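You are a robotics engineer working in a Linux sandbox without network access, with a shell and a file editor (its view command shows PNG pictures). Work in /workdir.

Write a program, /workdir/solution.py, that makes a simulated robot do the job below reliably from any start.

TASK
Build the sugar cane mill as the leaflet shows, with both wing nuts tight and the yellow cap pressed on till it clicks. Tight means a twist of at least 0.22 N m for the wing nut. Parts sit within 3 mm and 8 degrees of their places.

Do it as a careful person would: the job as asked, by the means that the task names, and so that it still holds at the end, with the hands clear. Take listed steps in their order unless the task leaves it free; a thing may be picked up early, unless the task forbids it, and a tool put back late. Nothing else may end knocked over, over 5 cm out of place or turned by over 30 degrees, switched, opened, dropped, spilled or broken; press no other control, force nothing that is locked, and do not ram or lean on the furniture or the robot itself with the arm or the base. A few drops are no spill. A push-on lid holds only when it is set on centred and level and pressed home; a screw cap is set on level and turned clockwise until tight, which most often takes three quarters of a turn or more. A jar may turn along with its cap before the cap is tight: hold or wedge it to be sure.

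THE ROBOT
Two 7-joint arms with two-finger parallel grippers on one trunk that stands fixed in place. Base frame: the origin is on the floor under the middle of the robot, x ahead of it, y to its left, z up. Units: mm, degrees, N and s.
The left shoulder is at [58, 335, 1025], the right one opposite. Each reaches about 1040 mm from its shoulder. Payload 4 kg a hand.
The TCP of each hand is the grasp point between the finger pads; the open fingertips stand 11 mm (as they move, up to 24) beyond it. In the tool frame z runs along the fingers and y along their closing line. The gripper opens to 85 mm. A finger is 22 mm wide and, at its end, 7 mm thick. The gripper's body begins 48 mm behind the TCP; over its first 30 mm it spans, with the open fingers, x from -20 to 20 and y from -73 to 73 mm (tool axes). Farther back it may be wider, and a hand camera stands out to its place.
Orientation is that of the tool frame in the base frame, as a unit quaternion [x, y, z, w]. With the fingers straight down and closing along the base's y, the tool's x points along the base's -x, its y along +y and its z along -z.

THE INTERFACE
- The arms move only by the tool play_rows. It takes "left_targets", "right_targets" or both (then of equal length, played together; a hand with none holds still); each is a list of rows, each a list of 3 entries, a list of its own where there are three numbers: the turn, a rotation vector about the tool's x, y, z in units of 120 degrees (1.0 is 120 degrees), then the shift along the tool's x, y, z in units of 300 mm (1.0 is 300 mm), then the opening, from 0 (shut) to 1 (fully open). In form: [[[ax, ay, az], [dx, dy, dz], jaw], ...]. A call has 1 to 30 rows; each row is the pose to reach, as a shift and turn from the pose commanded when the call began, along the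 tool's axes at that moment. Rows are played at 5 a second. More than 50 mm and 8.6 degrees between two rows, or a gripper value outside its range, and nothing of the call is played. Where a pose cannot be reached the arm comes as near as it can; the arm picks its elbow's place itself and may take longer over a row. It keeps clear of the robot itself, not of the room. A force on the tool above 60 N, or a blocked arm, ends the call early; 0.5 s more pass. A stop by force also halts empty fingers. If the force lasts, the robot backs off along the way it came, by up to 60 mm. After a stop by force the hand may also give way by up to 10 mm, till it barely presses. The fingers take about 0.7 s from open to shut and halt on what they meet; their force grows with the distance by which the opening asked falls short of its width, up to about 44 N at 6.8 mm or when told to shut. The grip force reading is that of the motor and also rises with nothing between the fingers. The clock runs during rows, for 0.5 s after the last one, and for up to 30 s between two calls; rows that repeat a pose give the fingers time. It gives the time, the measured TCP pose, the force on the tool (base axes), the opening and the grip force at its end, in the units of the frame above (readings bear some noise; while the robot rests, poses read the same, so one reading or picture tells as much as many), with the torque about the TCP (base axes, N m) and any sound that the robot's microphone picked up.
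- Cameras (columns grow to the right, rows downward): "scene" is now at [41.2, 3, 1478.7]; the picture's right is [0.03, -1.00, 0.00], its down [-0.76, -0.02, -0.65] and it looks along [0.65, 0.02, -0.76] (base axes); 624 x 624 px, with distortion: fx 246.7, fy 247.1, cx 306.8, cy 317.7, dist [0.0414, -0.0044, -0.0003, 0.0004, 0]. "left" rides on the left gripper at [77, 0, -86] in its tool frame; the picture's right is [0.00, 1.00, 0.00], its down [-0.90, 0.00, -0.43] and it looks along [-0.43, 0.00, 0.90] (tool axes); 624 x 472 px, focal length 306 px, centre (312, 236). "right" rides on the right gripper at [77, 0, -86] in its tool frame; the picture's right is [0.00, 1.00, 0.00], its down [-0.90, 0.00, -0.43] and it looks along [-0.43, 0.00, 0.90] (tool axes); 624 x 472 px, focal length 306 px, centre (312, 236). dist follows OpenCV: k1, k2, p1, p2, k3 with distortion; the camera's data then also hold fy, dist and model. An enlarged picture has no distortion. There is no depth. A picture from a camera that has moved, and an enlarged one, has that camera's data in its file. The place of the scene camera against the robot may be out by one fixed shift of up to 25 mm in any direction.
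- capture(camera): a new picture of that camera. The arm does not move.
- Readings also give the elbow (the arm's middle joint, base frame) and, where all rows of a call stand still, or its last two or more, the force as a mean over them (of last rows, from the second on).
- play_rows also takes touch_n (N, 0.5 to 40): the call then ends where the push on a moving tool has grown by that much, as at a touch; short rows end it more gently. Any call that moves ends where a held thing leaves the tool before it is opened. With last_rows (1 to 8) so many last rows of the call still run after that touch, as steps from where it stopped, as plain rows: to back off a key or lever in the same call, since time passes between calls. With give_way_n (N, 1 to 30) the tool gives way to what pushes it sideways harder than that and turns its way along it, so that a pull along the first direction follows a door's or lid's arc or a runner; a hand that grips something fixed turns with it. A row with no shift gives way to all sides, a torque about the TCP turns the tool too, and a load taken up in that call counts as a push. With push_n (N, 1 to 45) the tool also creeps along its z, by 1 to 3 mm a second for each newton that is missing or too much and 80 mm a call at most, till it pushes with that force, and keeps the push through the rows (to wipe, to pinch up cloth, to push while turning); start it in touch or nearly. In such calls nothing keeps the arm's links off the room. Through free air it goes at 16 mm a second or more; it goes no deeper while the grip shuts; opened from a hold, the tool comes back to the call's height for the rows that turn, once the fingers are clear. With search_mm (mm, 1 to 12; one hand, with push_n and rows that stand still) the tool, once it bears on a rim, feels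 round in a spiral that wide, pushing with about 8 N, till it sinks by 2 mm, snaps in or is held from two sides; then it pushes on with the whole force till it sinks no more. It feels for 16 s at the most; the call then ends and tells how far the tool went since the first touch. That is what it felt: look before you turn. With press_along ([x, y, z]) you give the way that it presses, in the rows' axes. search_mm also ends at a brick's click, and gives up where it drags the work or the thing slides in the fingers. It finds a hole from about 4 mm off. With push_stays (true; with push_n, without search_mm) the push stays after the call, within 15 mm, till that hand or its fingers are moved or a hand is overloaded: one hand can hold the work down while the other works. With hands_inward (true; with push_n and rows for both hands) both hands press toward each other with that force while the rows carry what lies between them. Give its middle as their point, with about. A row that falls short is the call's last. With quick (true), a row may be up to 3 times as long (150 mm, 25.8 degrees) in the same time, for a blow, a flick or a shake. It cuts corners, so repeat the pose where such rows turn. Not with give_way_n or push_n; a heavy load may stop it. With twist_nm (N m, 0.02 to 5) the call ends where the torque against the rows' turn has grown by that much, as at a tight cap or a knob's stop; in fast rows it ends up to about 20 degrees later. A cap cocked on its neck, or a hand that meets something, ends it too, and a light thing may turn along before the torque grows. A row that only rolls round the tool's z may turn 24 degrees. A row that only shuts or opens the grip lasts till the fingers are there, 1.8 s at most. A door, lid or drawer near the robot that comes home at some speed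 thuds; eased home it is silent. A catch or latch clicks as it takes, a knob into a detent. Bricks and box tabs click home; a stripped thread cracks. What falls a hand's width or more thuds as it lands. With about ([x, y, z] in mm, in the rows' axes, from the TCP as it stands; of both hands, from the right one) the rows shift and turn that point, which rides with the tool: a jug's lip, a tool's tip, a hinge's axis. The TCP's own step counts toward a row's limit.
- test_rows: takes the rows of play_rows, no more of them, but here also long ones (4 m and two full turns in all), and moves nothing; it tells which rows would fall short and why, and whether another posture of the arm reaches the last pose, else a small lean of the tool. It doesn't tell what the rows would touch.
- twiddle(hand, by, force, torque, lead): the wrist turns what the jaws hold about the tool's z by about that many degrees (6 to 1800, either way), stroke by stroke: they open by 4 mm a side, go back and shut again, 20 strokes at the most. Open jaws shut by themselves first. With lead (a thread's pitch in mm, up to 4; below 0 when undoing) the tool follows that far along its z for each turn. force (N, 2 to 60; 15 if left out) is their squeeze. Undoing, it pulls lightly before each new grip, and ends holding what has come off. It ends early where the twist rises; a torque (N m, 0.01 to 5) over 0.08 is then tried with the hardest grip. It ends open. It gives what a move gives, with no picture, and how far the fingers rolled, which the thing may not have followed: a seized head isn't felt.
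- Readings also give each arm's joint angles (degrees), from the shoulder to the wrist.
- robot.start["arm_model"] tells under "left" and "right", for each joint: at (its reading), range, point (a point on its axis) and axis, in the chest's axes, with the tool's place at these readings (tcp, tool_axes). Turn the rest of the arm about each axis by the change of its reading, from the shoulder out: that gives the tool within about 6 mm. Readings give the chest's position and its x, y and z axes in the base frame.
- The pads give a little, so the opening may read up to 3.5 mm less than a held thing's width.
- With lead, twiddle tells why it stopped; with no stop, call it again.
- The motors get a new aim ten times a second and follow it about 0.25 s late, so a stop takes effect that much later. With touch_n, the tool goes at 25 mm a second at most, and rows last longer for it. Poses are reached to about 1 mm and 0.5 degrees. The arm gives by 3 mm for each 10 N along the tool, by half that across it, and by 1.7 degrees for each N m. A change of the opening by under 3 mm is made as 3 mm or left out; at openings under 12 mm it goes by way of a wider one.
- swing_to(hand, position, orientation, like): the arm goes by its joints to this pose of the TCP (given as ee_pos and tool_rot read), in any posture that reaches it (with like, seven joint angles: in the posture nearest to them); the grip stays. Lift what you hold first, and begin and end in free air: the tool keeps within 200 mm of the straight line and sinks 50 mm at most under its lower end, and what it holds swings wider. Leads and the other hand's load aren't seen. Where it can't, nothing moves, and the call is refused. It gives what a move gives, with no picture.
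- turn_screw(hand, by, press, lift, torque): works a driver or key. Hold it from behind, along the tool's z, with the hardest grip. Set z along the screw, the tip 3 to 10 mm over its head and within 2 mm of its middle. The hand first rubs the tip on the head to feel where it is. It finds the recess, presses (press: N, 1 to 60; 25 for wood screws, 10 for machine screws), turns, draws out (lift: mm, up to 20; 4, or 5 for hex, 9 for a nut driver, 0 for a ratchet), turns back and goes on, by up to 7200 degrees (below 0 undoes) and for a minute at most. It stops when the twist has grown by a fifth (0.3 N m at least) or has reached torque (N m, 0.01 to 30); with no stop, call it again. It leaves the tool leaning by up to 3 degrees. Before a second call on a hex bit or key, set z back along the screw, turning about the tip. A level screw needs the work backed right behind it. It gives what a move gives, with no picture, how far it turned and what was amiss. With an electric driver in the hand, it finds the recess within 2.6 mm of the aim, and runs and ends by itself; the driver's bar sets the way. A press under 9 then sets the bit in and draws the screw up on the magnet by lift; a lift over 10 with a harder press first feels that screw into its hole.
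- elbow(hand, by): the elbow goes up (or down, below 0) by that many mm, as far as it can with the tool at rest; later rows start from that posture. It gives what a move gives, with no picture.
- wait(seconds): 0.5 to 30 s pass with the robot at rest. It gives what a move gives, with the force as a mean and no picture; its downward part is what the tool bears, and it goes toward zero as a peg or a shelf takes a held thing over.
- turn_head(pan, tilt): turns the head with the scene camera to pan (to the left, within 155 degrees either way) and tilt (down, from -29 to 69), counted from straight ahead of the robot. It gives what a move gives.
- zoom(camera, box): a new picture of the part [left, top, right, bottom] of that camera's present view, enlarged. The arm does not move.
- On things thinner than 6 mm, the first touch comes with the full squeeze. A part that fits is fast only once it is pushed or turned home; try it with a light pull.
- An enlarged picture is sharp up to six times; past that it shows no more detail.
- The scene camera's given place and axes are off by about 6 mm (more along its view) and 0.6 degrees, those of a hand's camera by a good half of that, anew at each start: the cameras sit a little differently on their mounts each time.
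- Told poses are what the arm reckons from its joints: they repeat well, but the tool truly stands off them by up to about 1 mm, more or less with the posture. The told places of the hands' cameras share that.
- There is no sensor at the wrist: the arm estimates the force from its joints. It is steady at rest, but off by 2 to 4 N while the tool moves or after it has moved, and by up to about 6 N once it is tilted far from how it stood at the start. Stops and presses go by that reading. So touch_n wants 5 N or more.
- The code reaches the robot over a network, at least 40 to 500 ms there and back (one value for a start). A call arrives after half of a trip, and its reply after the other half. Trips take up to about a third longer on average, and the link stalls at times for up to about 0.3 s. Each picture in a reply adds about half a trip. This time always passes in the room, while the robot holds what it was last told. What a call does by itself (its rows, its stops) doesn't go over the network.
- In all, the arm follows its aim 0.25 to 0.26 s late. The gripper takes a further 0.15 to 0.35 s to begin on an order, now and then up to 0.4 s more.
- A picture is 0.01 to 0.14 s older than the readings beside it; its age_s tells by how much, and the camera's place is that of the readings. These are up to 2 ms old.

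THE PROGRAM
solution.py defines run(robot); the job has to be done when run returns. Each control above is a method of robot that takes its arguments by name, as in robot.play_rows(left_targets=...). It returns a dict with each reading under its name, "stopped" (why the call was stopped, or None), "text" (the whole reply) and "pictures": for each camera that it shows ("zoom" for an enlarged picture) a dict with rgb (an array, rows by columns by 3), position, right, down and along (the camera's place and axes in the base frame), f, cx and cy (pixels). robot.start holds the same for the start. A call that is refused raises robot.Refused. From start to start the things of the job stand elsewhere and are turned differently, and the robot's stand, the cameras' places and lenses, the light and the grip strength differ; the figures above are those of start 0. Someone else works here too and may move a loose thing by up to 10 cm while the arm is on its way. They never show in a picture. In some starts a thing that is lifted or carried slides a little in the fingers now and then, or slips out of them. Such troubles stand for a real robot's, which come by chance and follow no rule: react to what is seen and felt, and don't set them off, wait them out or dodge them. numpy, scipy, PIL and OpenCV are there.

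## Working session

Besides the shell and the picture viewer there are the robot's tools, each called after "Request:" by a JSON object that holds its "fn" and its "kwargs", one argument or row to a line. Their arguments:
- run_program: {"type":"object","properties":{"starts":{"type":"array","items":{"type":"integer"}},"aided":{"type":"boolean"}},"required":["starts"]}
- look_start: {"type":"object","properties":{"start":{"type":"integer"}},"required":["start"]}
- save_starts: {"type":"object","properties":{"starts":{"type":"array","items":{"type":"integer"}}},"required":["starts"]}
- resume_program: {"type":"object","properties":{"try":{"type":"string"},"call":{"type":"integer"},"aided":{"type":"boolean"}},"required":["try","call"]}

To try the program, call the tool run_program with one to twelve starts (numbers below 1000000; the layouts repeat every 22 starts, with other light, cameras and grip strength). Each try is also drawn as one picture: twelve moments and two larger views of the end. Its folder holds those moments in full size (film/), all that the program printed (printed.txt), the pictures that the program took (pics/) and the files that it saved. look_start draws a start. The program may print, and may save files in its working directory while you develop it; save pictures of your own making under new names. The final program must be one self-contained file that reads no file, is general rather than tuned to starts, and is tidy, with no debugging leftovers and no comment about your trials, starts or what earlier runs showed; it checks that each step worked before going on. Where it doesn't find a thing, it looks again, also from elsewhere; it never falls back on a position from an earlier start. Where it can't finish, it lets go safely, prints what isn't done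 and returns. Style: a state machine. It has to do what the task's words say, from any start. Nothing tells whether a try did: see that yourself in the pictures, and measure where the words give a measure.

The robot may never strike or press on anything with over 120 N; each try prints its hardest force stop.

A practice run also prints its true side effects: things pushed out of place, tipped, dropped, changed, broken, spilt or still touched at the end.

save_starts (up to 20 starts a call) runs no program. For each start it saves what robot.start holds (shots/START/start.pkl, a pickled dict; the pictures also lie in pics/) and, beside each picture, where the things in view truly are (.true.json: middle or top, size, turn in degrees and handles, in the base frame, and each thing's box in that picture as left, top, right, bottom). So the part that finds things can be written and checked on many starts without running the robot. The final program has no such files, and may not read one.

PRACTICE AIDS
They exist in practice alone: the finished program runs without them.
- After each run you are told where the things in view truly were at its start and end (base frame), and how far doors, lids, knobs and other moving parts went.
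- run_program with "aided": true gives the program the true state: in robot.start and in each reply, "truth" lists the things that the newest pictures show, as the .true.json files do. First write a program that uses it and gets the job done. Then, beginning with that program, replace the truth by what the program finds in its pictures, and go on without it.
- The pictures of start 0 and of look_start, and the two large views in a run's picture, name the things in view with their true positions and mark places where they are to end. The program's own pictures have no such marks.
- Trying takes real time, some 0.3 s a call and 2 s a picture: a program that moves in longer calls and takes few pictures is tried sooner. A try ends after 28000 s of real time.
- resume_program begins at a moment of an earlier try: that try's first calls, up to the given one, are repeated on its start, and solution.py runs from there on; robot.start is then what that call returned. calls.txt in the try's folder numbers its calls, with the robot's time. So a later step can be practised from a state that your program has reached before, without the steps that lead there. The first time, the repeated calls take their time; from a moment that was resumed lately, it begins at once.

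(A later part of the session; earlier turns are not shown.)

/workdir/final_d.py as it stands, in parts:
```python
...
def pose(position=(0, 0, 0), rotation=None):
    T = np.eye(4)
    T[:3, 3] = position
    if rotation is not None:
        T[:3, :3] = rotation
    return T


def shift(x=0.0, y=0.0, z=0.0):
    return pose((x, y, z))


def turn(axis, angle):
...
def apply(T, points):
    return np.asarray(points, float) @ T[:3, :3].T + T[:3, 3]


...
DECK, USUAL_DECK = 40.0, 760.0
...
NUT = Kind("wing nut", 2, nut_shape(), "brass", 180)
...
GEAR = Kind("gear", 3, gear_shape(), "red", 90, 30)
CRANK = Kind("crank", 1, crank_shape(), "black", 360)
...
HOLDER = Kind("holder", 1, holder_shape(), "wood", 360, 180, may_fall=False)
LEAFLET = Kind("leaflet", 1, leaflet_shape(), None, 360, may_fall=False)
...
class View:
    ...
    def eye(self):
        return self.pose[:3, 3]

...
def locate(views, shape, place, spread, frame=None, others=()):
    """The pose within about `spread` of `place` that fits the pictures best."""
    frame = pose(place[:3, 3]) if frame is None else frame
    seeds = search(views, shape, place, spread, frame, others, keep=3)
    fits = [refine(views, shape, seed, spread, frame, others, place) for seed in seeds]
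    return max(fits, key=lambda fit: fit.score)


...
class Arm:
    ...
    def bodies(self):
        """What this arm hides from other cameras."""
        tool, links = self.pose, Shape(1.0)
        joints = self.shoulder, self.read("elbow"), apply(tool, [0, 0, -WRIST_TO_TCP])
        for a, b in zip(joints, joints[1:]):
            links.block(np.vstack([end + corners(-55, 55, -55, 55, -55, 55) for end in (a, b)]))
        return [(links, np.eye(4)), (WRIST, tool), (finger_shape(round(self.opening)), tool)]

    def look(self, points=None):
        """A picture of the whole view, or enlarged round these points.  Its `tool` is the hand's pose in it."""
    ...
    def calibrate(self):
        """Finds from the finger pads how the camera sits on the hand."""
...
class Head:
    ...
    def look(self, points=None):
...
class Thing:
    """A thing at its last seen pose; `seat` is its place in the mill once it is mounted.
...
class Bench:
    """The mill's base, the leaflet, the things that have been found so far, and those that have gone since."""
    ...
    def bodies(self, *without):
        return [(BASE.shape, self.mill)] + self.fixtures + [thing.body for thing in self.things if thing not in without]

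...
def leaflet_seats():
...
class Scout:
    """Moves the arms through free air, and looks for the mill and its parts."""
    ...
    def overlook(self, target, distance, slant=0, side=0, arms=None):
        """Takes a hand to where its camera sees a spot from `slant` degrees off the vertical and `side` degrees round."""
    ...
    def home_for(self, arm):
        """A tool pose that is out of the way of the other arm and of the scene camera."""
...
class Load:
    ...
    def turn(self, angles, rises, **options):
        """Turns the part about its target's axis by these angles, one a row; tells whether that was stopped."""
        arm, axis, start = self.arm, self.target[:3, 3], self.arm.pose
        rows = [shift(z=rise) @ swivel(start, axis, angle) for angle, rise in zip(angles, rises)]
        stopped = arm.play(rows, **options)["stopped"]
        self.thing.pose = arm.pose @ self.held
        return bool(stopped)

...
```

Request:
{"fn": "run_program", "kwargs": {
  "starts": [80,82,83,84,85,86,89,90,91,96]
}}

```text
start 80: the program ran to its end; ended at 1307 s after 510 calls; force stops 0; side effects: none; picture: runs/041_start80/film.png
truly, at the start (base frame, mm): brass bush middle [751.0, 213.0, 729.0], turned 12.0 degrees; short roller middle [504.0, 95.0, 782.0], turned -18.0 degrees; red gear wheel middle [534.0, -301.0, 731.0], turned 137.0 degrees; brass bush middle [533.0, -105.0, 729.0], turned -35.0 degrees; long drive roller middle [844.0, 411.0, 796.0], turned 105.0 degrees; red gear wheel middle [851.0, -446.0, 731.0], turned -78.0 degrees; brass bush middle [671.0, -354.0, 729.0], turned -133.0 degrees; short roller middle [733.0, 485.0, 782.0], turned -79.0 degrees; red gear wheel middle [595.0, -488.0, 731.0], turned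 113.0 degrees; cane guide middle [553.0, 232.0, 759.0], turned -3.0 degrees; top beam middle [760.0, 24.0, 728.0], turned 99.0 degrees; mill crank middle [536.0, -210.0, 755.0], turned -2.0 degrees; wing nut middle [846.0, 273.0, 730.0], turned 125.0 degrees; wing nut middle [477.0, 325.0, 730.0], turned 93.0 degrees; yellow shaft cap middle [696.0, -450.0, 728.0], turned 128.0 degrees; wooden roller holder middle [559.0, 342.0, 731.0], turned -93.0 degrees
truly, at the end (base frame, mm): short roller middle [641.0, 44.0, 815.0], turned -75.0 degrees; red gear wheel middle [642.0, -65.0, 867.0], turned 105.0 degrees; long drive roller middle [641.0, -11.0, 829.0], turned 91.0 degrees; red gear wheel middle [641.0, 43.0, 867.0], turned -75.0 degrees; short roller middle [641.0, -64.0, 815.0], turned -75.0 degrees; red gear wheel middle [641.0, -11.0, 867.0], turned 91.0 degrees; cane guide middle [598.0, 16.0, 795.0], turned 90.0 degrees; top beam middle [640.0, -11.0, 848.0], turned 90.0 degrees; mill crank middle [685.0, -10.0, 911.0], turned 1.0 degrees; wing nut middle [640.0, -126.0, 866.0], turned 23.0 degrees; wing nut middle [640.0, 106.0, 866.0], turned 113.0 degrees; yellow shaft cap middle [641.0, -11.0, 904.0], turned 141.0 degrees; pan support middle [590.0, 870.0, 742.0], turned -94.0 degrees; wooden roller holder middle [559.0, 342.0, 731.0], turned -93.0 degrees

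start 82: the program ran to its end; ended at 1245 s after 521 calls; force stops 0; side effects: none; picture: runs/041_start82/film.png
truly, at the start (base frame, mm): brass bush middle [681.0, 578.0, 729.0], turned -47.0 degrees; short roller middle [421.0, 656.0, 782.0], turned -105.0 degrees; red gear wheel middle [895.0, 249.0, 731.0], turned 59.0 degrees; brass bush middle [649.0, 538.0, 729.0], turned 10.0 degrees; red gear wheel middle [747.0, 478.0, 731.0], turned 48.0 degrees; brass bush middle [743.0, 274.0, 729.0], turned -141.0 degrees; short roller middle [431.0, 843.0, 782.0], turned 41.0 degrees; red gear wheel middle [764.0, 130.0, 731.0], turned 105.0 degrees; cane guide middle [318.0, 533.0, 759.0], turned 41.0 degrees; top beam middle [460.0, 430.0, 728.0], turned -53.0 degrees; mill crank middle [595.0, 265.0, 755.0], turned -125.0 degrees; wing nut middle [371.0, 812.0, 730.0], turned 80.0 degrees; wing nut middle [481.0, 741.0, 730.0], turned -100.0 degrees; yellow shaft cap middle [917.0, 88.0, 728.0], turned -74.0 degrees; wooden roller holder middle [245.0, 616.0, 731.0], turned -49.0 degrees
truly, at the end (base frame, mm): short roller middle [604.0, 443.0, 816.0], turned -120.0 degrees; red gear wheel middle [528.0, 521.0, 867.0], turned -119.0 degrees; long drive roller middle [566.0, 481.0, 829.0], turned 45.0 degrees; red gear wheel middle [605.0, 443.0, 867.0], turned 60.0 degrees; short roller middle [528.0, 520.0, 815.0], turned 61.0 degrees; red gear wheel middle [566.0, 482.0, 867.0], turned 135.0 degrees; cane guide middle [517.0, 470.0, 795.0], turned 135.0 degrees; top beam middle [566.0, 481.0, 848.0], turned -45.0 degrees; mill crank middle [597.0, 513.0, 911.0], turned 45.0 degrees; wing nut middle [484.0, 563.0, 866.0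], turned 42.0 degrees; wing nut middle [648.0, 399.0, 866.0], turned -158.0 degrees; yellow shaft cap middle [566.0, 482.0, 904.0], turned 31.0 degrees; wooden roller holder middle [245.0, 616.0, 731.0], turned -49.0 degrees
Trying again: stopped in row 18 (left hand): the held thing left the tool; the commanded pose is now the measured one.

start 83: the program ran to its end; ended at 1351 s after 543 calls; force stops 0; side effects: none; picture: runs/041_start83/film.png
truly, at the start (base frame, mm): brass bush middle [461.0, 280.0, 729.0], turned -126.0 degrees; short roller middle [543.0, 569.0, 782.0], turned -68.0 degrees; red gear wheel middle [767.0, -199.0, 731.0], turned -122.0 degrees; brass bush middle [537.0, -297.0, 729.0], turned -82.0 degrees; long drive roller middle [685.0, 437.0, 796.0], turned 14.0 degrees; red gear wheel middle [670.0, -354.0, 731.0], turned -174.0 degrees; brass bush middle [743.0, -339.0, 729.0], turned -127.0 degrees; short roller middle [695.0, 273.0, 782.0], turned -158.0 degrees; red gear wheel middle [577.0, -477.0, 731.0], turned -4.0 degrees; cane guide middle [550.0, 257.0, 759.0], turned 0.0 degrees; top beam middle [524.0, 31.0, 728.0], turned 91.0 degrees; mill crank middle [486.0, -185.0, 755.0], turned -57.0 degrees; wing nut middle [792.0, 190.0, 730.0], turned -166.0 degrees; wing nut middle [772.0, 419.0, 730.0], turned 63.0 degrees; yellow shaft cap middle [663.0, -260.0, 728.0], turned -116.0 degrees
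truly, at the end (base frame, mm): short roller middle [641.0, 94.0, 815.0], turned -75.0 degrees; red gear wheel middle [642.0, -14.0, 867.0], turned -74.0 degrees; long drive roller middle [641.0, 40.0, 829.0], turned 0.0 degrees; red gear wheel middle [642.0, 39.0, 867.0], turned -180.0 degrees; short roller middle [641.0, -14.0, 815.0], turned -164.0 degrees; red gear wheel middle [642.0, 94.0, 867.0], turned 105.0 degrees; cane guide middle [598.0, 67.0, 795.0], turned 90.0 degrees; top beam middle [641.0, 40.0, 848.0], turned 90.0 degrees; mill crank middle [686.0, 39.0, 911.0], turned -1.0 degrees; wing nut middle [640.0, -76.0, 866.0], turned 33.0 degrees; wing nut middle [640.0, 156.0, 866.0], turned -2.0 degrees; yellow shaft cap middle [643.0, 39.0, 904.0], turned -102.0 degrees; wooden roller holder middle [550.0, 367.0, 731.0], turned -90.0 degrees
Trying again: stopped in row 8 (right hand): the held thing left the tool; the commanded pose is now the measured one.
Trying again: the fingers did not get hold of the gear.

start 84: the program ran to its end; ended at 1453 s after 553 calls; force stops 0; side effects: none; picture: runs/041_start84/film.png
truly, at the start (base frame, mm): brass bush middle [726.0, 439.0, 729.0], turned -22.0 degrees; short roller middle [692.0, 578.0, 782.0], turned -121.0 degrees; red gear wheel middle [628.0, -151.0, 731.0], turned 16.0 degrees; brass bush middle [724.0, 81.0, 729.0], turned 172.0 degrees; long drive roller middle [762.0, 498.0, 796.0], turned -90.0 degrees; red gear wheel middle [677.0, -293.0, 731.0], turned 98.0 degrees; brass bush middle [782.0, 164.0, 729.0], turned -82.0 degrees; short roller middle [492.0, 579.0, 782.0], turned -40.0 degrees; red gear wheel middle [491.0, -263.0, 731.0], turned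 -73.0 degrees; cane guide middle [589.0, 346.0, 759.0], turned -2.0 degrees; top beam middle [529.0, 106.0, 728.0], turned -93.0 degrees; mill crank middle [530.0, -152.0, 755.0], turned 53.0 degrees; wing nut middle [463.0, 214.0, 730.0], turned -127.0 degrees; wing nut middle [729.0, 170.0, 730.0], turned 126.0 degrees; yellow shaft cap middle [703.0, -108.0, 728.0], turned 37.0 degrees; wooden roller holder middle [593.0, 456.0, 731.0], turned -92.0 degrees
truly, at the end (base frame, mm): short roller middle [641.0, 36.0, 815.0], turned -165.0 degrees; red gear wheel middle [641.0, 145.0, 867.0], turned 14.0 degrees; brass bush middle [640.0, 90.0, 760.0], turned 156.0 degrees; long drive roller middle [641.0, 90.0, 829.0], turned -90.0 degrees; red gear wheel middle [641.0, 90.0, 867.0], turned 90.0 degrees; short roller middle [641.0, 144.0, 815.0], turned -75.0 degrees; red gear wheel middle [641.0, 36.0, 867.0], turned -75.0 degrees; cane guide middle [598.0, 117.0, 795.0], turned -90.0 degrees; top beam middle [641.0, 90.0, 848.0], turned -90.0 degrees; mill crank middle [685.0, 90.0, 911.0], turned 0.0 degrees; wing nut middle [640.0, 206.0, 866.0], turned 166.0 degrees; wing nut middle [640.0, -26.0, 866.0], turned 104.0 degrees; yellow shaft cap middle [641.0, 90.0, 904.0], turned -15.0 degrees; wooden roller holder middle [593.0, 456.0, 731.0], turned -92.0 degrees
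Trying again: the crank does not go into its place.

start 85: the program ran to its end; ended at 1198 s after 524 calls; force stops 0; side effects: none; picture: runs/041_start85/film.png
truly, at the start (base frame, mm): brass bush middle [677.0, 524.0, 729.0], turned 7.0 degrees; short roller middle [756.0, 288.0, 782.0], turned 46.0 degrees; red gear wheel middle [744.0, 11.0, 731.0], turned -80.0 degrees; brass bush middle [687.0, -141.0, 729.0], turned -170.0 degrees; long drive roller middle [476.0, 482.0, 796.0], turned -149.0 degrees; red gear wheel middle [671.0, -331.0, 731.0], turned 44.0 degrees; brass bush middle [790.0, -169.0, 729.0], turned -110.0 degrees; short roller middle [652.0, 281.0, 782.0], turned 5.0 degrees; red gear wheel middle [554.0, -315.0, 731.0], turned -85.0 degrees; cane guide middle [565.0, 345.0, 759.0], turned -5.0 degrees; top beam middle [513.0, 42.0, 728.0], turned -108.0 degrees; mill crank middle [537.0, -241.0, 755.0], turned 5.0 degrees; wing nut middle [778.0, 126.0, 730.0], turned 12.0 degrees; wing nut middle [504.0, 288.0, 730.0], turned -60.0 degrees; yellow shaft cap middle [771.0, -269.0, 728.0], turned -64.0 degrees; wooden roller holder middle [575.0, 455.0, 731.0], turned -95.0 degrees
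truly, at the end (base frame, mm): short roller middle [640.0, 36.0, 815.0], turned 14.0 degrees; red gear wheel middle [641.0, 144.0, 867.0], turned -74.0 degrees; long drive roller middle [641.0, 90.0, 829.0], turned 180.0 degrees; red gear wheel middle [641.0, 90.0, 867.0], turned 90.0 degrees; short roller middle [640.0, 144.0, 815.0], turned 18.0 degrees; red gear wheel middle [641.0, 36.0, 867.0], turned -75.0 degrees; cane guide middle [598.0, 117.0, 795.0], turned -90.0 degrees; top beam middle [641.0, 91.0, 848.0], turned -90.0 degrees; mill crank middle [684.0, 90.0, 911.0], turned 0.0 degrees; wing nut middle [640.0, -26.0, 866.0], turned -141.0 degrees; wing nut middle [640.0, 206.0, 866.0], turned -59.0 degrees; yellow shaft cap middle [641.0, 90.0, 904.0], turned -50.0 degrees; wooden roller holder middle [575.0, 455.0, 731.0], turned -95.0 degrees
Trying again: stopped in row 5 (left hand): the held thing left the tool; the commanded pose is now the measured one.

start 86: the program ran to its end; ended at 1368 s after 546 calls; force stops 0; side effects: none; picture: runs/041_start86/film.png
truly, at the start (base frame, mm): brass bush middle [787.0, 228.0, 729.0], turned 99.0 degrees; short roller middle [490.0, 570.0, 782.0], turned -41.0 degrees; red gear wheel middle [564.0, -380.0, 731.0], turned 88.0 degrees; brass bush middle [644.0, -202.0, 729.0], turned -173.0 degrees; long drive roller middle [644.0, 319.0, 796.0], turned 6.0 degrees; red gear wheel middle [826.0, -166.0, 731.0], turned 93.0 degrees; brass bush middle [664.0, -143.0, 729.0], turned 84.0 degrees; short roller middle [467.0, 286.0, 782.0], turned 56.0 degrees; red gear wheel middle [506.0, -251.0, 731.0], turned -154.0 degrees; cane guide middle [556.0, 304.0, 759.0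], turned 0.0 degrees; top beam middle [529.0, 97.0, 728.0], turned -94.0 degrees; mill crank middle [494.0, -137.0, 755.0], turned 153.0 degrees; wing nut middle [689.0, 597.0, 730.0], turned -143.0 degrees; wing nut middle [830.0, 341.0, 730.0], turned -16.0 degrees; yellow shaft cap middle [717.0, -254.0, 728.0], turned 87.0 degrees; wooden roller holder middle [556.0, 414.0, 731.0], turned -90.0 degrees
truly, at the end (base frame, mm): short roller middle [640.0, 36.0, 815.0], turned -75.0 degrees; red gear wheel middle [641.0, 36.0, 867.0], turned 105.0 degrees; long drive roller middle [641.0, 90.0, 829.0], turned 0.0 degrees; red gear wheel middle [641.0, 89.0, 867.0], turned 90.0 degrees; brass bush middle [640.0, 144.0, 760.0], turned 84.0 degrees; short roller middle [640.0, 144.0, 815.0], turned 15.0 degrees; red gear wheel middle [641.0, 143.0, 867.0], turned -165.0 degrees; cane guide middle [598.0, 116.0, 795.0], turned 90.0 degrees; top beam middle [641.0, 90.0, 848.0], turned -90.0 degrees; mill crank middle [686.0, 90.0, 911.0], turned 0.0 degrees; wing nut middle [640.0, 206.0, 866.0], turned 178.0 degrees; wing nut middle [640.0, -26.0, 866.0], turned -29.0 degrees; yellow shaft cap middle [642.0, 90.0, 904.0], turned 87.0 degrees; wooden roller holder middle [556.0, 414.0, 731.0], turned -90.0 degrees
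Trying again: stopped in row 10 (right hand): the held thing left the tool; the commanded pose is now the measured one.
Trying again: stopped in row 10 (right hand): the held thing left the tool; the commanded pose is now the measured one.
Trying again: stopped in row 10 (right hand): the held thing left the tool; the commanded pose is now the measured one.

start 89: the program ran to its end; ended at 1677 s after 662 calls; force stops 0; side effects: none; picture: runs/041_start89/film.png
truly, at the start (base frame, mm): brass bush middle [789.0, 288.0, 729.0], turned 117.0 degrees; short roller middle [782.0, 420.0, 782.0], turned 86.0 degrees; red gear wheel middle [727.0, -307.0, 731.0], turned -177.0 degrees; brass bush middle [730.0, -212.0, 729.0], turned -107.0 degrees; long drive roller middle [462.0, 371.0, 796.0], turned -71.0 degrees; red gear wheel middle [620.0, -247.0, 731.0], turned -120.0 degrees; brass bush middle [558.0, -174.0, 729.0], turned -91.0 degrees; short roller middle [780.0, 142.0, 782.0], turned -69.0 degrees; red gear wheel middle [593.0, -453.0, 731.0], turned -151.0 degrees; cane guide middle [568.0, 253.0, 759.0], turned 3.0 degrees; top beam middle [512.0, 65.0, 728.0], turned -87.0 degrees; mill crank middle [488.0, -175.0, 755.0], turned 104.0 degrees; wing nut middle [724.0, 247.0, 730.0], turned -89.0 degrees; wing nut middle [606.0, 560.0, 730.0], turned -169.0 degrees; yellow shaft cap middle [788.0, -117.0, 728.0], turned 99.0 degrees; wooden roller holder middle [562.0, 363.0, 731.0], turned -87.0 degrees
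truly, at the end (base frame, mm): short roller middle [640.0, 94.0, 815.0], turned 104.0 degrees; red gear wheel middle [639.0, 41.0, 867.0], turned -180.0 degrees; long drive roller middle [640.0, 40.0, 829.0], turned -89.0 degrees; red gear wheel middle [639.0, 95.0, 867.0], turned -76.0 degrees; short roller middle [639.0, -14.0, 815.0], turned -75.0 degrees; red gear wheel middle [638.0, -13.0, 867.0], turned -166.0 degrees; cane guide middle [598.0, 67.0, 795.0], turned 90.0 degrees; top beam middle [639.0, 40.0, 848.0], turned -90.0 degrees; mill crank middle [684.0, 41.0, 911.0], turned 1.0 degrees; wing nut middle [640.0, -76.0, 866.0], turned 105.0 degrees; wing nut middle [640.0, 156.0, 866.0], turned 164.0 degrees; yellow shaft cap middle [640.0, 40.0, 904.0], turned 112.0 degrees; wooden roller holder middle [562.0, 363.0, 731.0], turned -87.0 degrees
Trying again: the fingers did not get hold of the wing nut.
Trying again: the wing nut is not on its stud.
Trying again: the fingers did not get hold of the wing nut.
Trying again: stopped in row 10 (right hand): the held thing left the tool; the commanded pose is now the measured one.
Trying again: stopped in row 6 (right hand): the held thing left the tool; the commanded pose is now the measured one.

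start 90: the program ran to its end; ended at 1403 s after 567 calls; force stops 0; side effects: none; picture: runs/041_start90/film.png
truly, at the start (base frame, mm): brass bush middle [767.0, 142.0, 729.0], turned -108.0 degrees; short roller middle [808.0, 470.0, 782.0], turned 122.0 degrees; red gear wheel middle [642.0, -229.0, 731.0], turned -31.0 degrees; brass bush middle [794.0, -325.0, 729.0], turned 52.0 degrees; long drive roller middle [462.0, 440.0, 745.0], turned 89.0 degrees; red gear wheel middle [784.0, -188.0, 731.0], turned -139.0 degrees; brass bush middle [468.0, -50.0, 729.0], turned -21.0 degrees; short roller middle [735.0, 41.0, 782.0], turned -112.0 degrees; red gear wheel middle [513.0, -418.0, 731.0], turned 64.0 degrees; cane guide middle [589.0, 302.0, 759.0], turned 0.0 degrees; top beam middle [534.0, 57.0, 728.0], turned 89.0 degrees; mill crank middle [635.0, -411.0, 755.0], turned 147.0 degrees; wing nut middle [764.0, 268.0, 730.0], turned -102.0 degrees; wing nut middle [471.0, 220.0, 730.0], turned 111.0 degrees; yellow shaft cap middle [596.0, -307.0, 728.0], turned 11.0 degrees; wooden roller holder middle [590.0, 412.0, 731.0], turned -90.0 degrees
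truly, at the end (base frame, mm): short roller middle [640.0, -15.0, 815.0], turned 105.0 degrees; red gear wheel middle [641.0, 93.0, 867.0], turned 15.0 degrees; long drive roller middle [641.0, 39.0, 829.0], turned 0.0 degrees; red gear wheel middle [641.0, 39.0, 867.0], turned -90.0 degrees; short roller middle [641.0, 94.0, 815.0], turned -75.0 degrees; red gear wheel middle [640.0, -16.0, 867.0], turned 105.0 degrees; cane guide middle [598.0, 66.0, 795.0], turned 90.0 degrees; top beam middle [641.0, 39.0, 848.0], turned 90.0 degrees; mill crank middle [686.0, 39.0, 911.0], turned 0.0 degrees; wing nut middle [640.0, -76.0, 866.0], turned 42.0 degrees; wing nut middle [640.0, 156.0, 866.0], turned 118.0 degrees; yellow shaft cap middle [642.0, 39.0, 904.0], turned 10.0 degrees; wooden roller holder middle [590.0, 412.0, 731.0], turned -91.0 degrees
Trying again: stopped in row 5 (right hand): the held thing left the tool; the commanded pose is now the measured one.

start 91: the program ran to its end; ended at 1230 s after 526 calls; force stops 0; side effects: none; picture: runs/041_start91/film.png
truly, at the start (base frame, mm): brass bush middle [765.0, 327.0, 729.0], turned -133.0 degrees; short roller middle [690.0, 267.0, 782.0], turned 160.0 degrees; red gear wheel middle [512.0, 1.0, 731.0], turned 38.0 degrees; brass bush middle [483.0, -248.0, 729.0], turned -123.0 degrees; long drive roller middle [659.0, 451.0, 796.0], turned 27.0 degrees; red gear wheel middle [710.0, -351.0, 731.0], turned -12.0 degrees; brass bush middle [511.0, -134.0, 729.0], turned 68.0 degrees; short roller middle [689.0, 358.0, 782.0], turned -61.0 degrees; red gear wheel middle [583.0, -392.0, 731.0], turned -17.0 degrees; cane guide middle [546.0, 203.0, 759.0],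 turned 3.0 degrees; top beam middle [777.0, 11.0, 728.0], turned -107.0 degrees; mill crank middle [584.0, -260.0, 755.0], turned 167.0 degrees; wing nut middle [501.0, 86.0, 730.0], turned -116.0 degrees; wing nut middle [517.0, 483.0, 730.0], turned -50.0 degrees; yellow shaft cap middle [845.0, -315.0, 728.0], turned 22.0 degrees; wooden roller holder middle [541.0, 313.0, 731.0], turned -87.0 degrees
truly, at the end (base frame, mm): short roller middle [639.0, 44.0, 815.0], turned -164.0 degrees; red gear wheel middle [638.0, 44.0, 867.0], turned 15.0 degrees; long drive roller middle [640.0, -10.0, 829.0], turned 1.0 degrees; red gear wheel middle [639.0, -64.0, 867.0], turned 15.0 degrees; short roller middle [640.0, -65.0, 815.0], turned -74.0 degrees; red gear wheel middle [640.0, -10.0, 867.0], turned 0.0 degrees; cane guide middle [597.0, 16.0, 795.0], turned 90.0 degrees; top beam middle [639.0, -10.0, 848.0], turned -90.0 degrees; mill crank middle [684.0, -9.0, 911.0], turned 1.0 degrees; wing nut middle [640.0, -126.0, 866.0], turned 161.0 degrees; wing nut middle [640.0, 106.0, 866.0], turned -58.0 degrees; yellow shaft cap middle [640.0, -10.0, 904.0], turned 51.0 degrees; pan support middle [590.0, 870.0, 742.0], turned -94.0 degrees; wooden roller holder middle [540.0, 313.0, 731.0], turned -88.0 degrees
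Trying again: the fingers did not get hold of the bush.

start 96: the program ran to its end; ended at 1290 s after 519 calls; force stops 0; side effects: none; picture: runs/041_start96/film.png
truly, at the start (base frame, mm): brass bush middle [736.0, 23.0, 729.0], turned 13.0 degrees; short roller middle [675.0, 217.0, 782.0], turned 64.0 degrees; red gear wheel middle [762.0, -452.0, 731.0], turned -37.0 degrees; brass bush middle [689.0, -326.0, 729.0], turned 103.0 degrees; long drive roller middle [574.0, 556.0, 796.0], turned 176.0 degrees; red gear wheel middle [492.0, -274.0, 731.0], turned -49.0 degrees; brass bush middle [745.0, -297.0, 729.0], turned -110.0 degrees; short roller middle [465.0, 314.0, 782.0], turned -102.0 degrees; red gear wheel middle [687.0, -220.0, 731.0], turned 92.0 degrees; cane guide middle [550.0, 257.0, 759.0], turned 0.0 degrees; top beam middle [527.0, -36.0, 728.0], turned 97.0 degrees; mill crank middle [714.0, -97.0, 755.0], turned 83.0 degrees; wing nut middle [780.0, 81.0, 730.0], turned 93.0 degrees; wing nut middle [642.0, 325.0, 730.0], turned -126.0 degrees; yellow shaft cap middle [633.0, -379.0, 728.0], turned -166.0 degrees
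truly, at the end (base frame, mm): short roller middle [640.0, -14.0, 815.0], turned 14.0 degrees; red gear wheel middle [640.0, 41.0, 867.0], turned -1.0 degrees; long drive roller middle [641.0, 40.0, 829.0], turned 179.0 degrees; red gear wheel middle [640.0, -13.0, 867.0], turned -75.0 degrees; short roller middle [641.0, 94.0, 815.0], turned -76.0 degrees; red gear wheel middle [641.0, 95.0, 867.0], turned 104.0 degrees; cane guide middle [598.0, 67.0, 795.0], turned 90.0 degrees; top beam middle [640.0, 41.0, 848.0], turned 90.0 degrees; mill crank middle [685.0, 40.0, 911.0], turned 0.0 degrees; wing nut middle [640.0, -76.0, 866.0], turned 23.0 degrees; wing nut middle [640.0, 156.0, 866.0], turned 171.0 degrees; yellow shaft cap middle [641.0, 41.0, 904.0], turned -151.0 degrees; wooden roller holder middle [550.0, 367.0, 731.0], turned -90.0 degrees
```

```bash
cd /workdir && grep -l "Not done" runs/04[01]_*/printed.txt; tail -2 runs/041_start83/calls.txt; sed -n 86,200p src/b_models.py | grep -n "def \|cylinder\|ring\|prism\|lathe" | cut -c1-150 | head -50
cat final_d.py > solution.py; cat >> solution.py <<'E'


def run(robot):
    st = dict(robot.start)
    st["pictures"] = {c: robot.capture(camera=c)["pictures"][c] for c in ("scene", "left", "right")}
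    class R:
        start = st
        def __getattr__(s, n): return getattr(robot, n)
    sc = Scout(R())
    b = sc.bench = Bench(pose([640, 40, 760]))
    b.fixtures = [(LEAFLET.shape, b.mill @ shift(240, 0, -DECK))]
    yaws = {(NUT, -116): 33, (NUT, 116): -2, (GEAR, -54): -74, (GEAR, 0): 0, (GEAR, 54): 105, (CRANK, 0): -1}
    for s in leaflet_seats():
        t = Thing(s.kind, b.mill @ s.pose); t.seat = s; b.things.append(t)
        if (s.kind, round(s.y)) in yaws: t.pose = pose(t.pose[:3, 3]) @ turn("z", yaws[s.kind, round(s.y)])
    b.things.append(Thing(HOLDER, pose([550, 367, 720]) @ turn("z", -90)))
    for a in sc.arms:
        sc.homes[a] = sc.home_for(a); a.calibrate(); a.parked = True
    nuts, cap = [t for t in b.things if t.kind is NUT], b.things[-2]
    for a in sc.arms:
        for side in (0, 60, -60):
            if not sc.overlook(np.array([640, 40, 900.]), 230, 0, side, [a]): continue
            out = []
            for t in nuts + [cap]:
                p = apply(t.pose, t.kind.hull.points)
                v = a.look(np.r_[p + 12, p - 12])
                f = locate([v], t.kind.shape, t.pose, [7, 7, 0, 0, 0, 6], None, b.bodies(t))
                out.append(f)
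            mid = (out[0].pose + out[1].pose)[:2, 3] / 2
            print(a.side, side, [round(f.score, 2) for f in out], "nuts' middle", mid.round(2), "cap off", (out[2].pose[:2, 3] - mid).round(2), "eye", v.eye.round())
E
```

```text
542 1345.5 s play_rows
543 1350.7 s play_rows
1:        shape.ring(10.3, -1.2, shift(0, y), sunk=1.2)
4:        shape.lathe([(10, 0), (10, BEAM_SEAT - 0.5), (9.5, BEAM_SEAT)], 0, y, rings=[0, 2])
6:        shape.lathe([(4, BEAM_SEAT), (4, STUD_TOP - 1), (3, STUD_TOP)], 0, y)
8:    shape.prism(rectangle(-9.5, 9.5, -38, 38) + SLOT, 0, SLOT_RIM)
14:        shape.prism(rectangle(*rim), 0, 5.3)
18:def bush_shape():
20:    shape.lathe([(9.3, 0), (10, 0.7), (10, 10)], rings=[0, 1])
21:    shape.lathe([(14.3, 10), (15, 10.7), (15, 18.3), (14.3, 19)])
22:    shape.ring(8.85, 19)
23:    shape.ring(7.35, 17.5, sunk=1.5)
24:    shape.ring(7.35, 0)
28:def roller_shape(square_top, pin=0.0):
30:    shape.lathe([(5.2, 0), (7, 1.8), (7, 15.6)], rings=[0, 1])
32:    shape.lathe([(24.6, 15.6), (25, 16), (25, 21.6)], rings=[1, 2])
33:    shape.lathe([(25, 80.6), (25, 86.2), (24.6, 86.6)])
35:    shape.lathe([(25, 21.6), (25, 80.6)], rings=[])
37:    shape.lathe([(7, 86.6), (7, 101.35), (5.65, 102.7)])
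38:    shape.prism(square(4.65), 102.7, square_top, above=1.35)
40:        shape.lathe([(3.3, square_top), (3.3, square_top + pin - 1), (2.3, square_top + pin)])
44:def guide_shape():
47:    shape.prism(outline, -4, 4, 0.7, 0.7, place=turn("x", 90))
49:        shape.ring(17.4, side * 4, shift(z=42) @ turn("x", 90))
50:        shape.ring(15.9, side * 2.5, shift(z=42) @ turn("x", 90), sunk=1.5)
54:def beam_shape():
56:    shape.prism(rounded(136, 21, 11), 0, 16, 1.2, 1.2)
60:            shape.ring(7.6 if x in SHAFTS else 4.7, z, shift(x))
64:def nut_shape():
66:    shape.lathe([(8.35, 0), (9, 0.65), (9, 11.35), (8.35, 12)])
67:    shape.ring(4.35, 12)
68:    shape.ring(4.35, 0)
71:        shape.prism(wing, -2.05, 2.05, 0.65, 0.65, place=turn("z", angle) @ turn("x", 90))
75:def gear_shape():
81:    shape.prism(np.vstack([tooth @ spin for spin in spins]), 0, 10, 0.8, 0.8,
83:    shape.lathe([(13, 10), (13, 21.3), (12.3, 22)])
90:def crank_shape():
92:    shape.lathe([(12.3, 0), (13, 0.7), (13, 15.3), (12.3, 16)])
96:    shape.prism(np.array([[10.5, -7.5], [94, -7.5], [98, -3.5], [98, 3.5], [94, 7.5], [10.5, 7.5]]), 4, 12, 0.7, 0.7)
98:    shape.lathe([(7.5, 12), (11, 55), (9.1, 69), (8.1, 70)], 88, 0, rings=[0, 3])
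104:def cap_shape():
106:    shape.lathe([(11.3, 0), (12, 0.7), (12, 10), (12, 14), (9, 17)])
107:    shape.ring(5.2, 0)
108:    shape.ring(3.7, 1.5, sunk=1.5)
112:def holder_shape():
114:    shape.prism(rounded(125, 42, 4.6), 0, 22, above=1.0)
```

Request:
{"fn": "resume_program", "kwargs": {
  "try": "041_start83",
  "call": 543
}}

```text
start 83: the program ran to its end; ended at 1405 s after 39 calls; force stops 0; side effects: none; picture: runs/042_start83/film.png
truly, at the start (base frame, mm): brass bush middle [461.0, 280.0, 729.0], turned -126.0 degrees; short roller middle [543.0, 569.0, 782.0], turned -68.0 degrees; red gear wheel middle [767.0, -199.0, 731.0], turned -122.0 degrees; brass bush middle [537.0, -297.0, 729.0], turned -82.0 degrees; long drive roller middle [685.0, 437.0, 796.0], turned 14.0 degrees; red gear wheel middle [670.0, -354.0, 731.0], turned -174.0 degrees; brass bush middle [743.0, -339.0, 729.0], turned -127.0 degrees; short roller middle [695.0, 273.0, 782.0], turned -158.0 degrees; red gear wheel middle [577.0, -477.0, 731.0], turned -4.0 degrees; cane guide middle [550.0, 257.0, 759.0], turned 0.0 degrees; top beam middle [524.0, 31.0, 728.0], turned 91.0 degrees; mill crank middle [486.0, -185.0, 755.0], turned -57.0 degrees; wing nut middle [792.0, 190.0, 730.0], turned -166.0 degrees; wing nut middle [772.0, 419.0, 730.0], turned 63.0 degrees; yellow shaft cap middle [663.0, -260.0, 728.0], turned -116.0 degrees
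truly, at the end (base frame, mm): short roller middle [641.0, 94.0, 815.0], turned -75.0 degrees; red gear wheel middle [642.0, -14.0, 867.0], turned -74.0 degrees; long drive roller middle [641.0, 40.0, 829.0], turned 0.0 degrees; red gear wheel middle [642.0, 39.0, 867.0], turned -180.0 degrees; short roller middle [641.0, -14.0, 815.0], turned -164.0 degrees; red gear wheel middle [642.0, 94.0, 867.0], turned 105.0 degrees; cane guide middle [598.0, 67.0, 795.0], turned 90.0 degrees; top beam middle [641.0, 40.0, 848.0], turned 90.0 degrees; mill crank middle [686.0, 39.0, 911.0], turned -1.0 degrees; wing nut middle [640.0, -76.0, 866.0], turned 33.0 degrees; wing nut middle [640.0, 156.0, 866.0], turned -2.0 degrees; yellow shaft cap middle [643.0, 39.0, 904.0], turned -102.0 degrees; wooden roller holder middle [550.0, 367.0, 731.0], turned -90.0 degrees
left 0 [0.74, 0.73, 0.93] nuts' middle [641.81  39.75] cap off [ 2.42 -0.43] eye [ 642.   45. 1118.]
left 60 [0.71, 0.71, 0.91] nuts' middle [641.83  39.8 ] cap off [ 2.4  -0.42] eye [ 638.   43. 1121.]
left -60 [0.74, 0.76, 0.89] nuts' middle [641.76  39.83] cap off [ 2.53 -0.33] eye [ 643.   43. 1121.]
right 0 [0.69, 0.69, 0.78] nuts' middle [641.66  39.21] cap off [ 2.55 -0.49] eye [ 642.   37. 1130.]
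right 60 [0.77, 0.7, 0.82] nuts' middle [641.54  39.49] cap off [ 2.61 -0.6 ] eye [ 644.   40. 1129.]
right -60 [0.69, 0.69, 0.78] nuts' middle [641.6   39.11] cap off [ 2.56 -0.47] eye [ 642.   37. 1130.]
```

```bash
cd /workdir && cp solution.py z7.py && cp final_d.py solution.py
```

```text
(no output)
```

```bash
cd /workdir && cmp solution.py runs/041_start96/solution.py && echo "same as tested"; grep -c "left the tool" runs/04[01]_*/printed.txt | cut -d/ -f2,3 | sed 's/.printed.txt//' | tr '\n' ' '; echo; grep -c "Not done" runs/04[01]_*/printed.txt | grep -v ':0'; grep -nE "open\(|pickle|truth|TODO|start [0-9]" solution.py; grep -n "^import\|^from\|print(" solution.py
```

```text
same as tested
040_start69:3 040_start74:1 041_start80:0 041_start82:1 041_start83:1 041_start84:0 041_start85:1 041_start86:3 041_start89:2 041_start90:1 041_start91:0 041_start96:0 
6:import contextlib
7:import functools
8:import itertools
9:import math
11:import cv2
12:import numpy as np
13:from scipy.ndimage import gaussian_filter1d
14:from scipy.optimize import least_squares
15:from scipy.spatial import ConvexHull
16:from scipy.spatial.transform import Rotation
2283:            print(f"Not done: step {int(seat.step)}, the {seat.kind.name} is not mounted.")
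2285:            print(f"Not done: {fault}.")
2296:        print(f"Trying again: {trouble}.")
```

View /workdir/runs/041_start89/film.png

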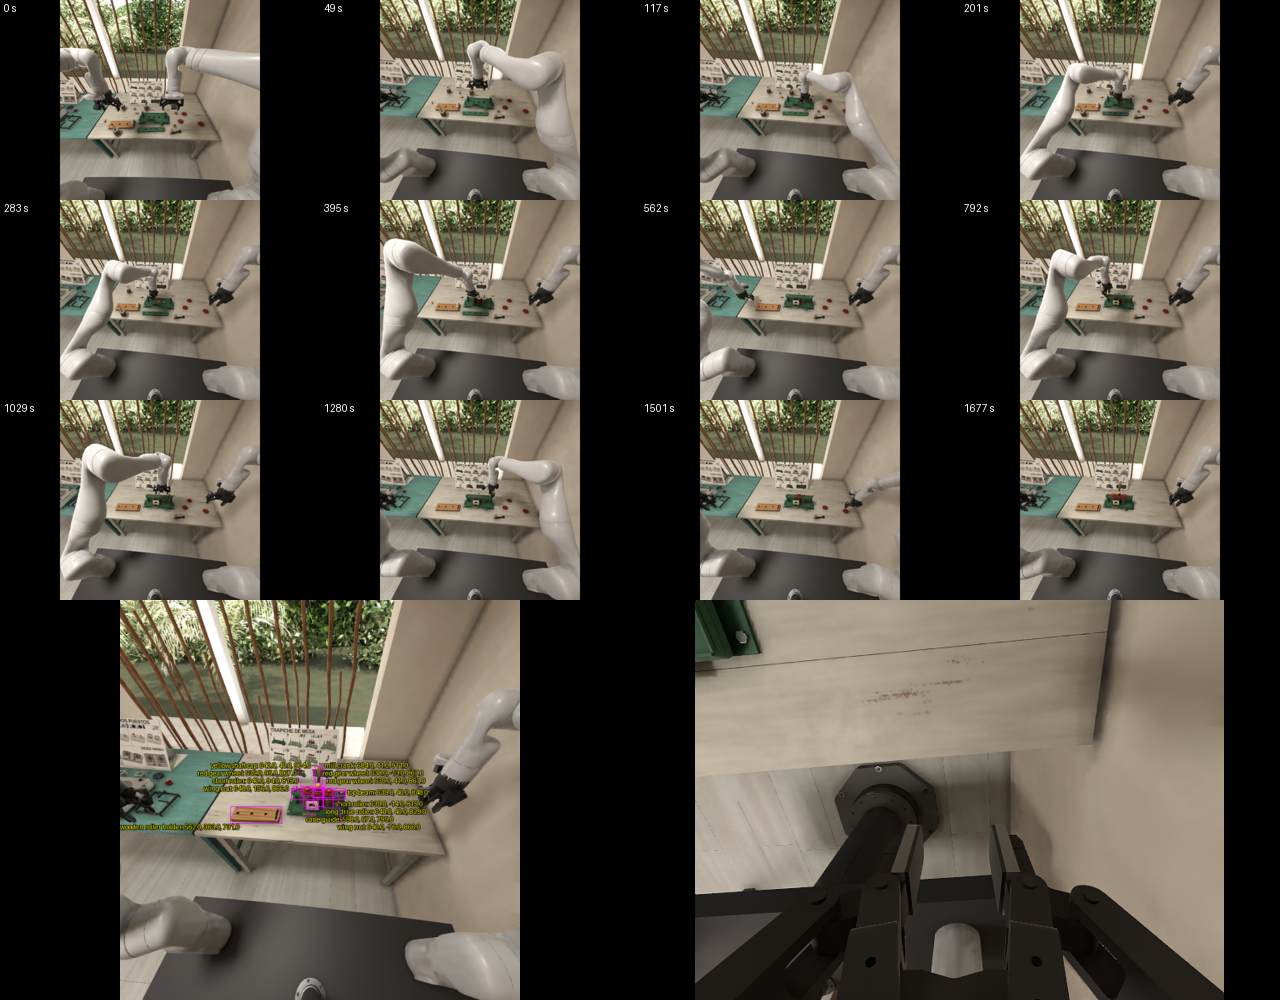

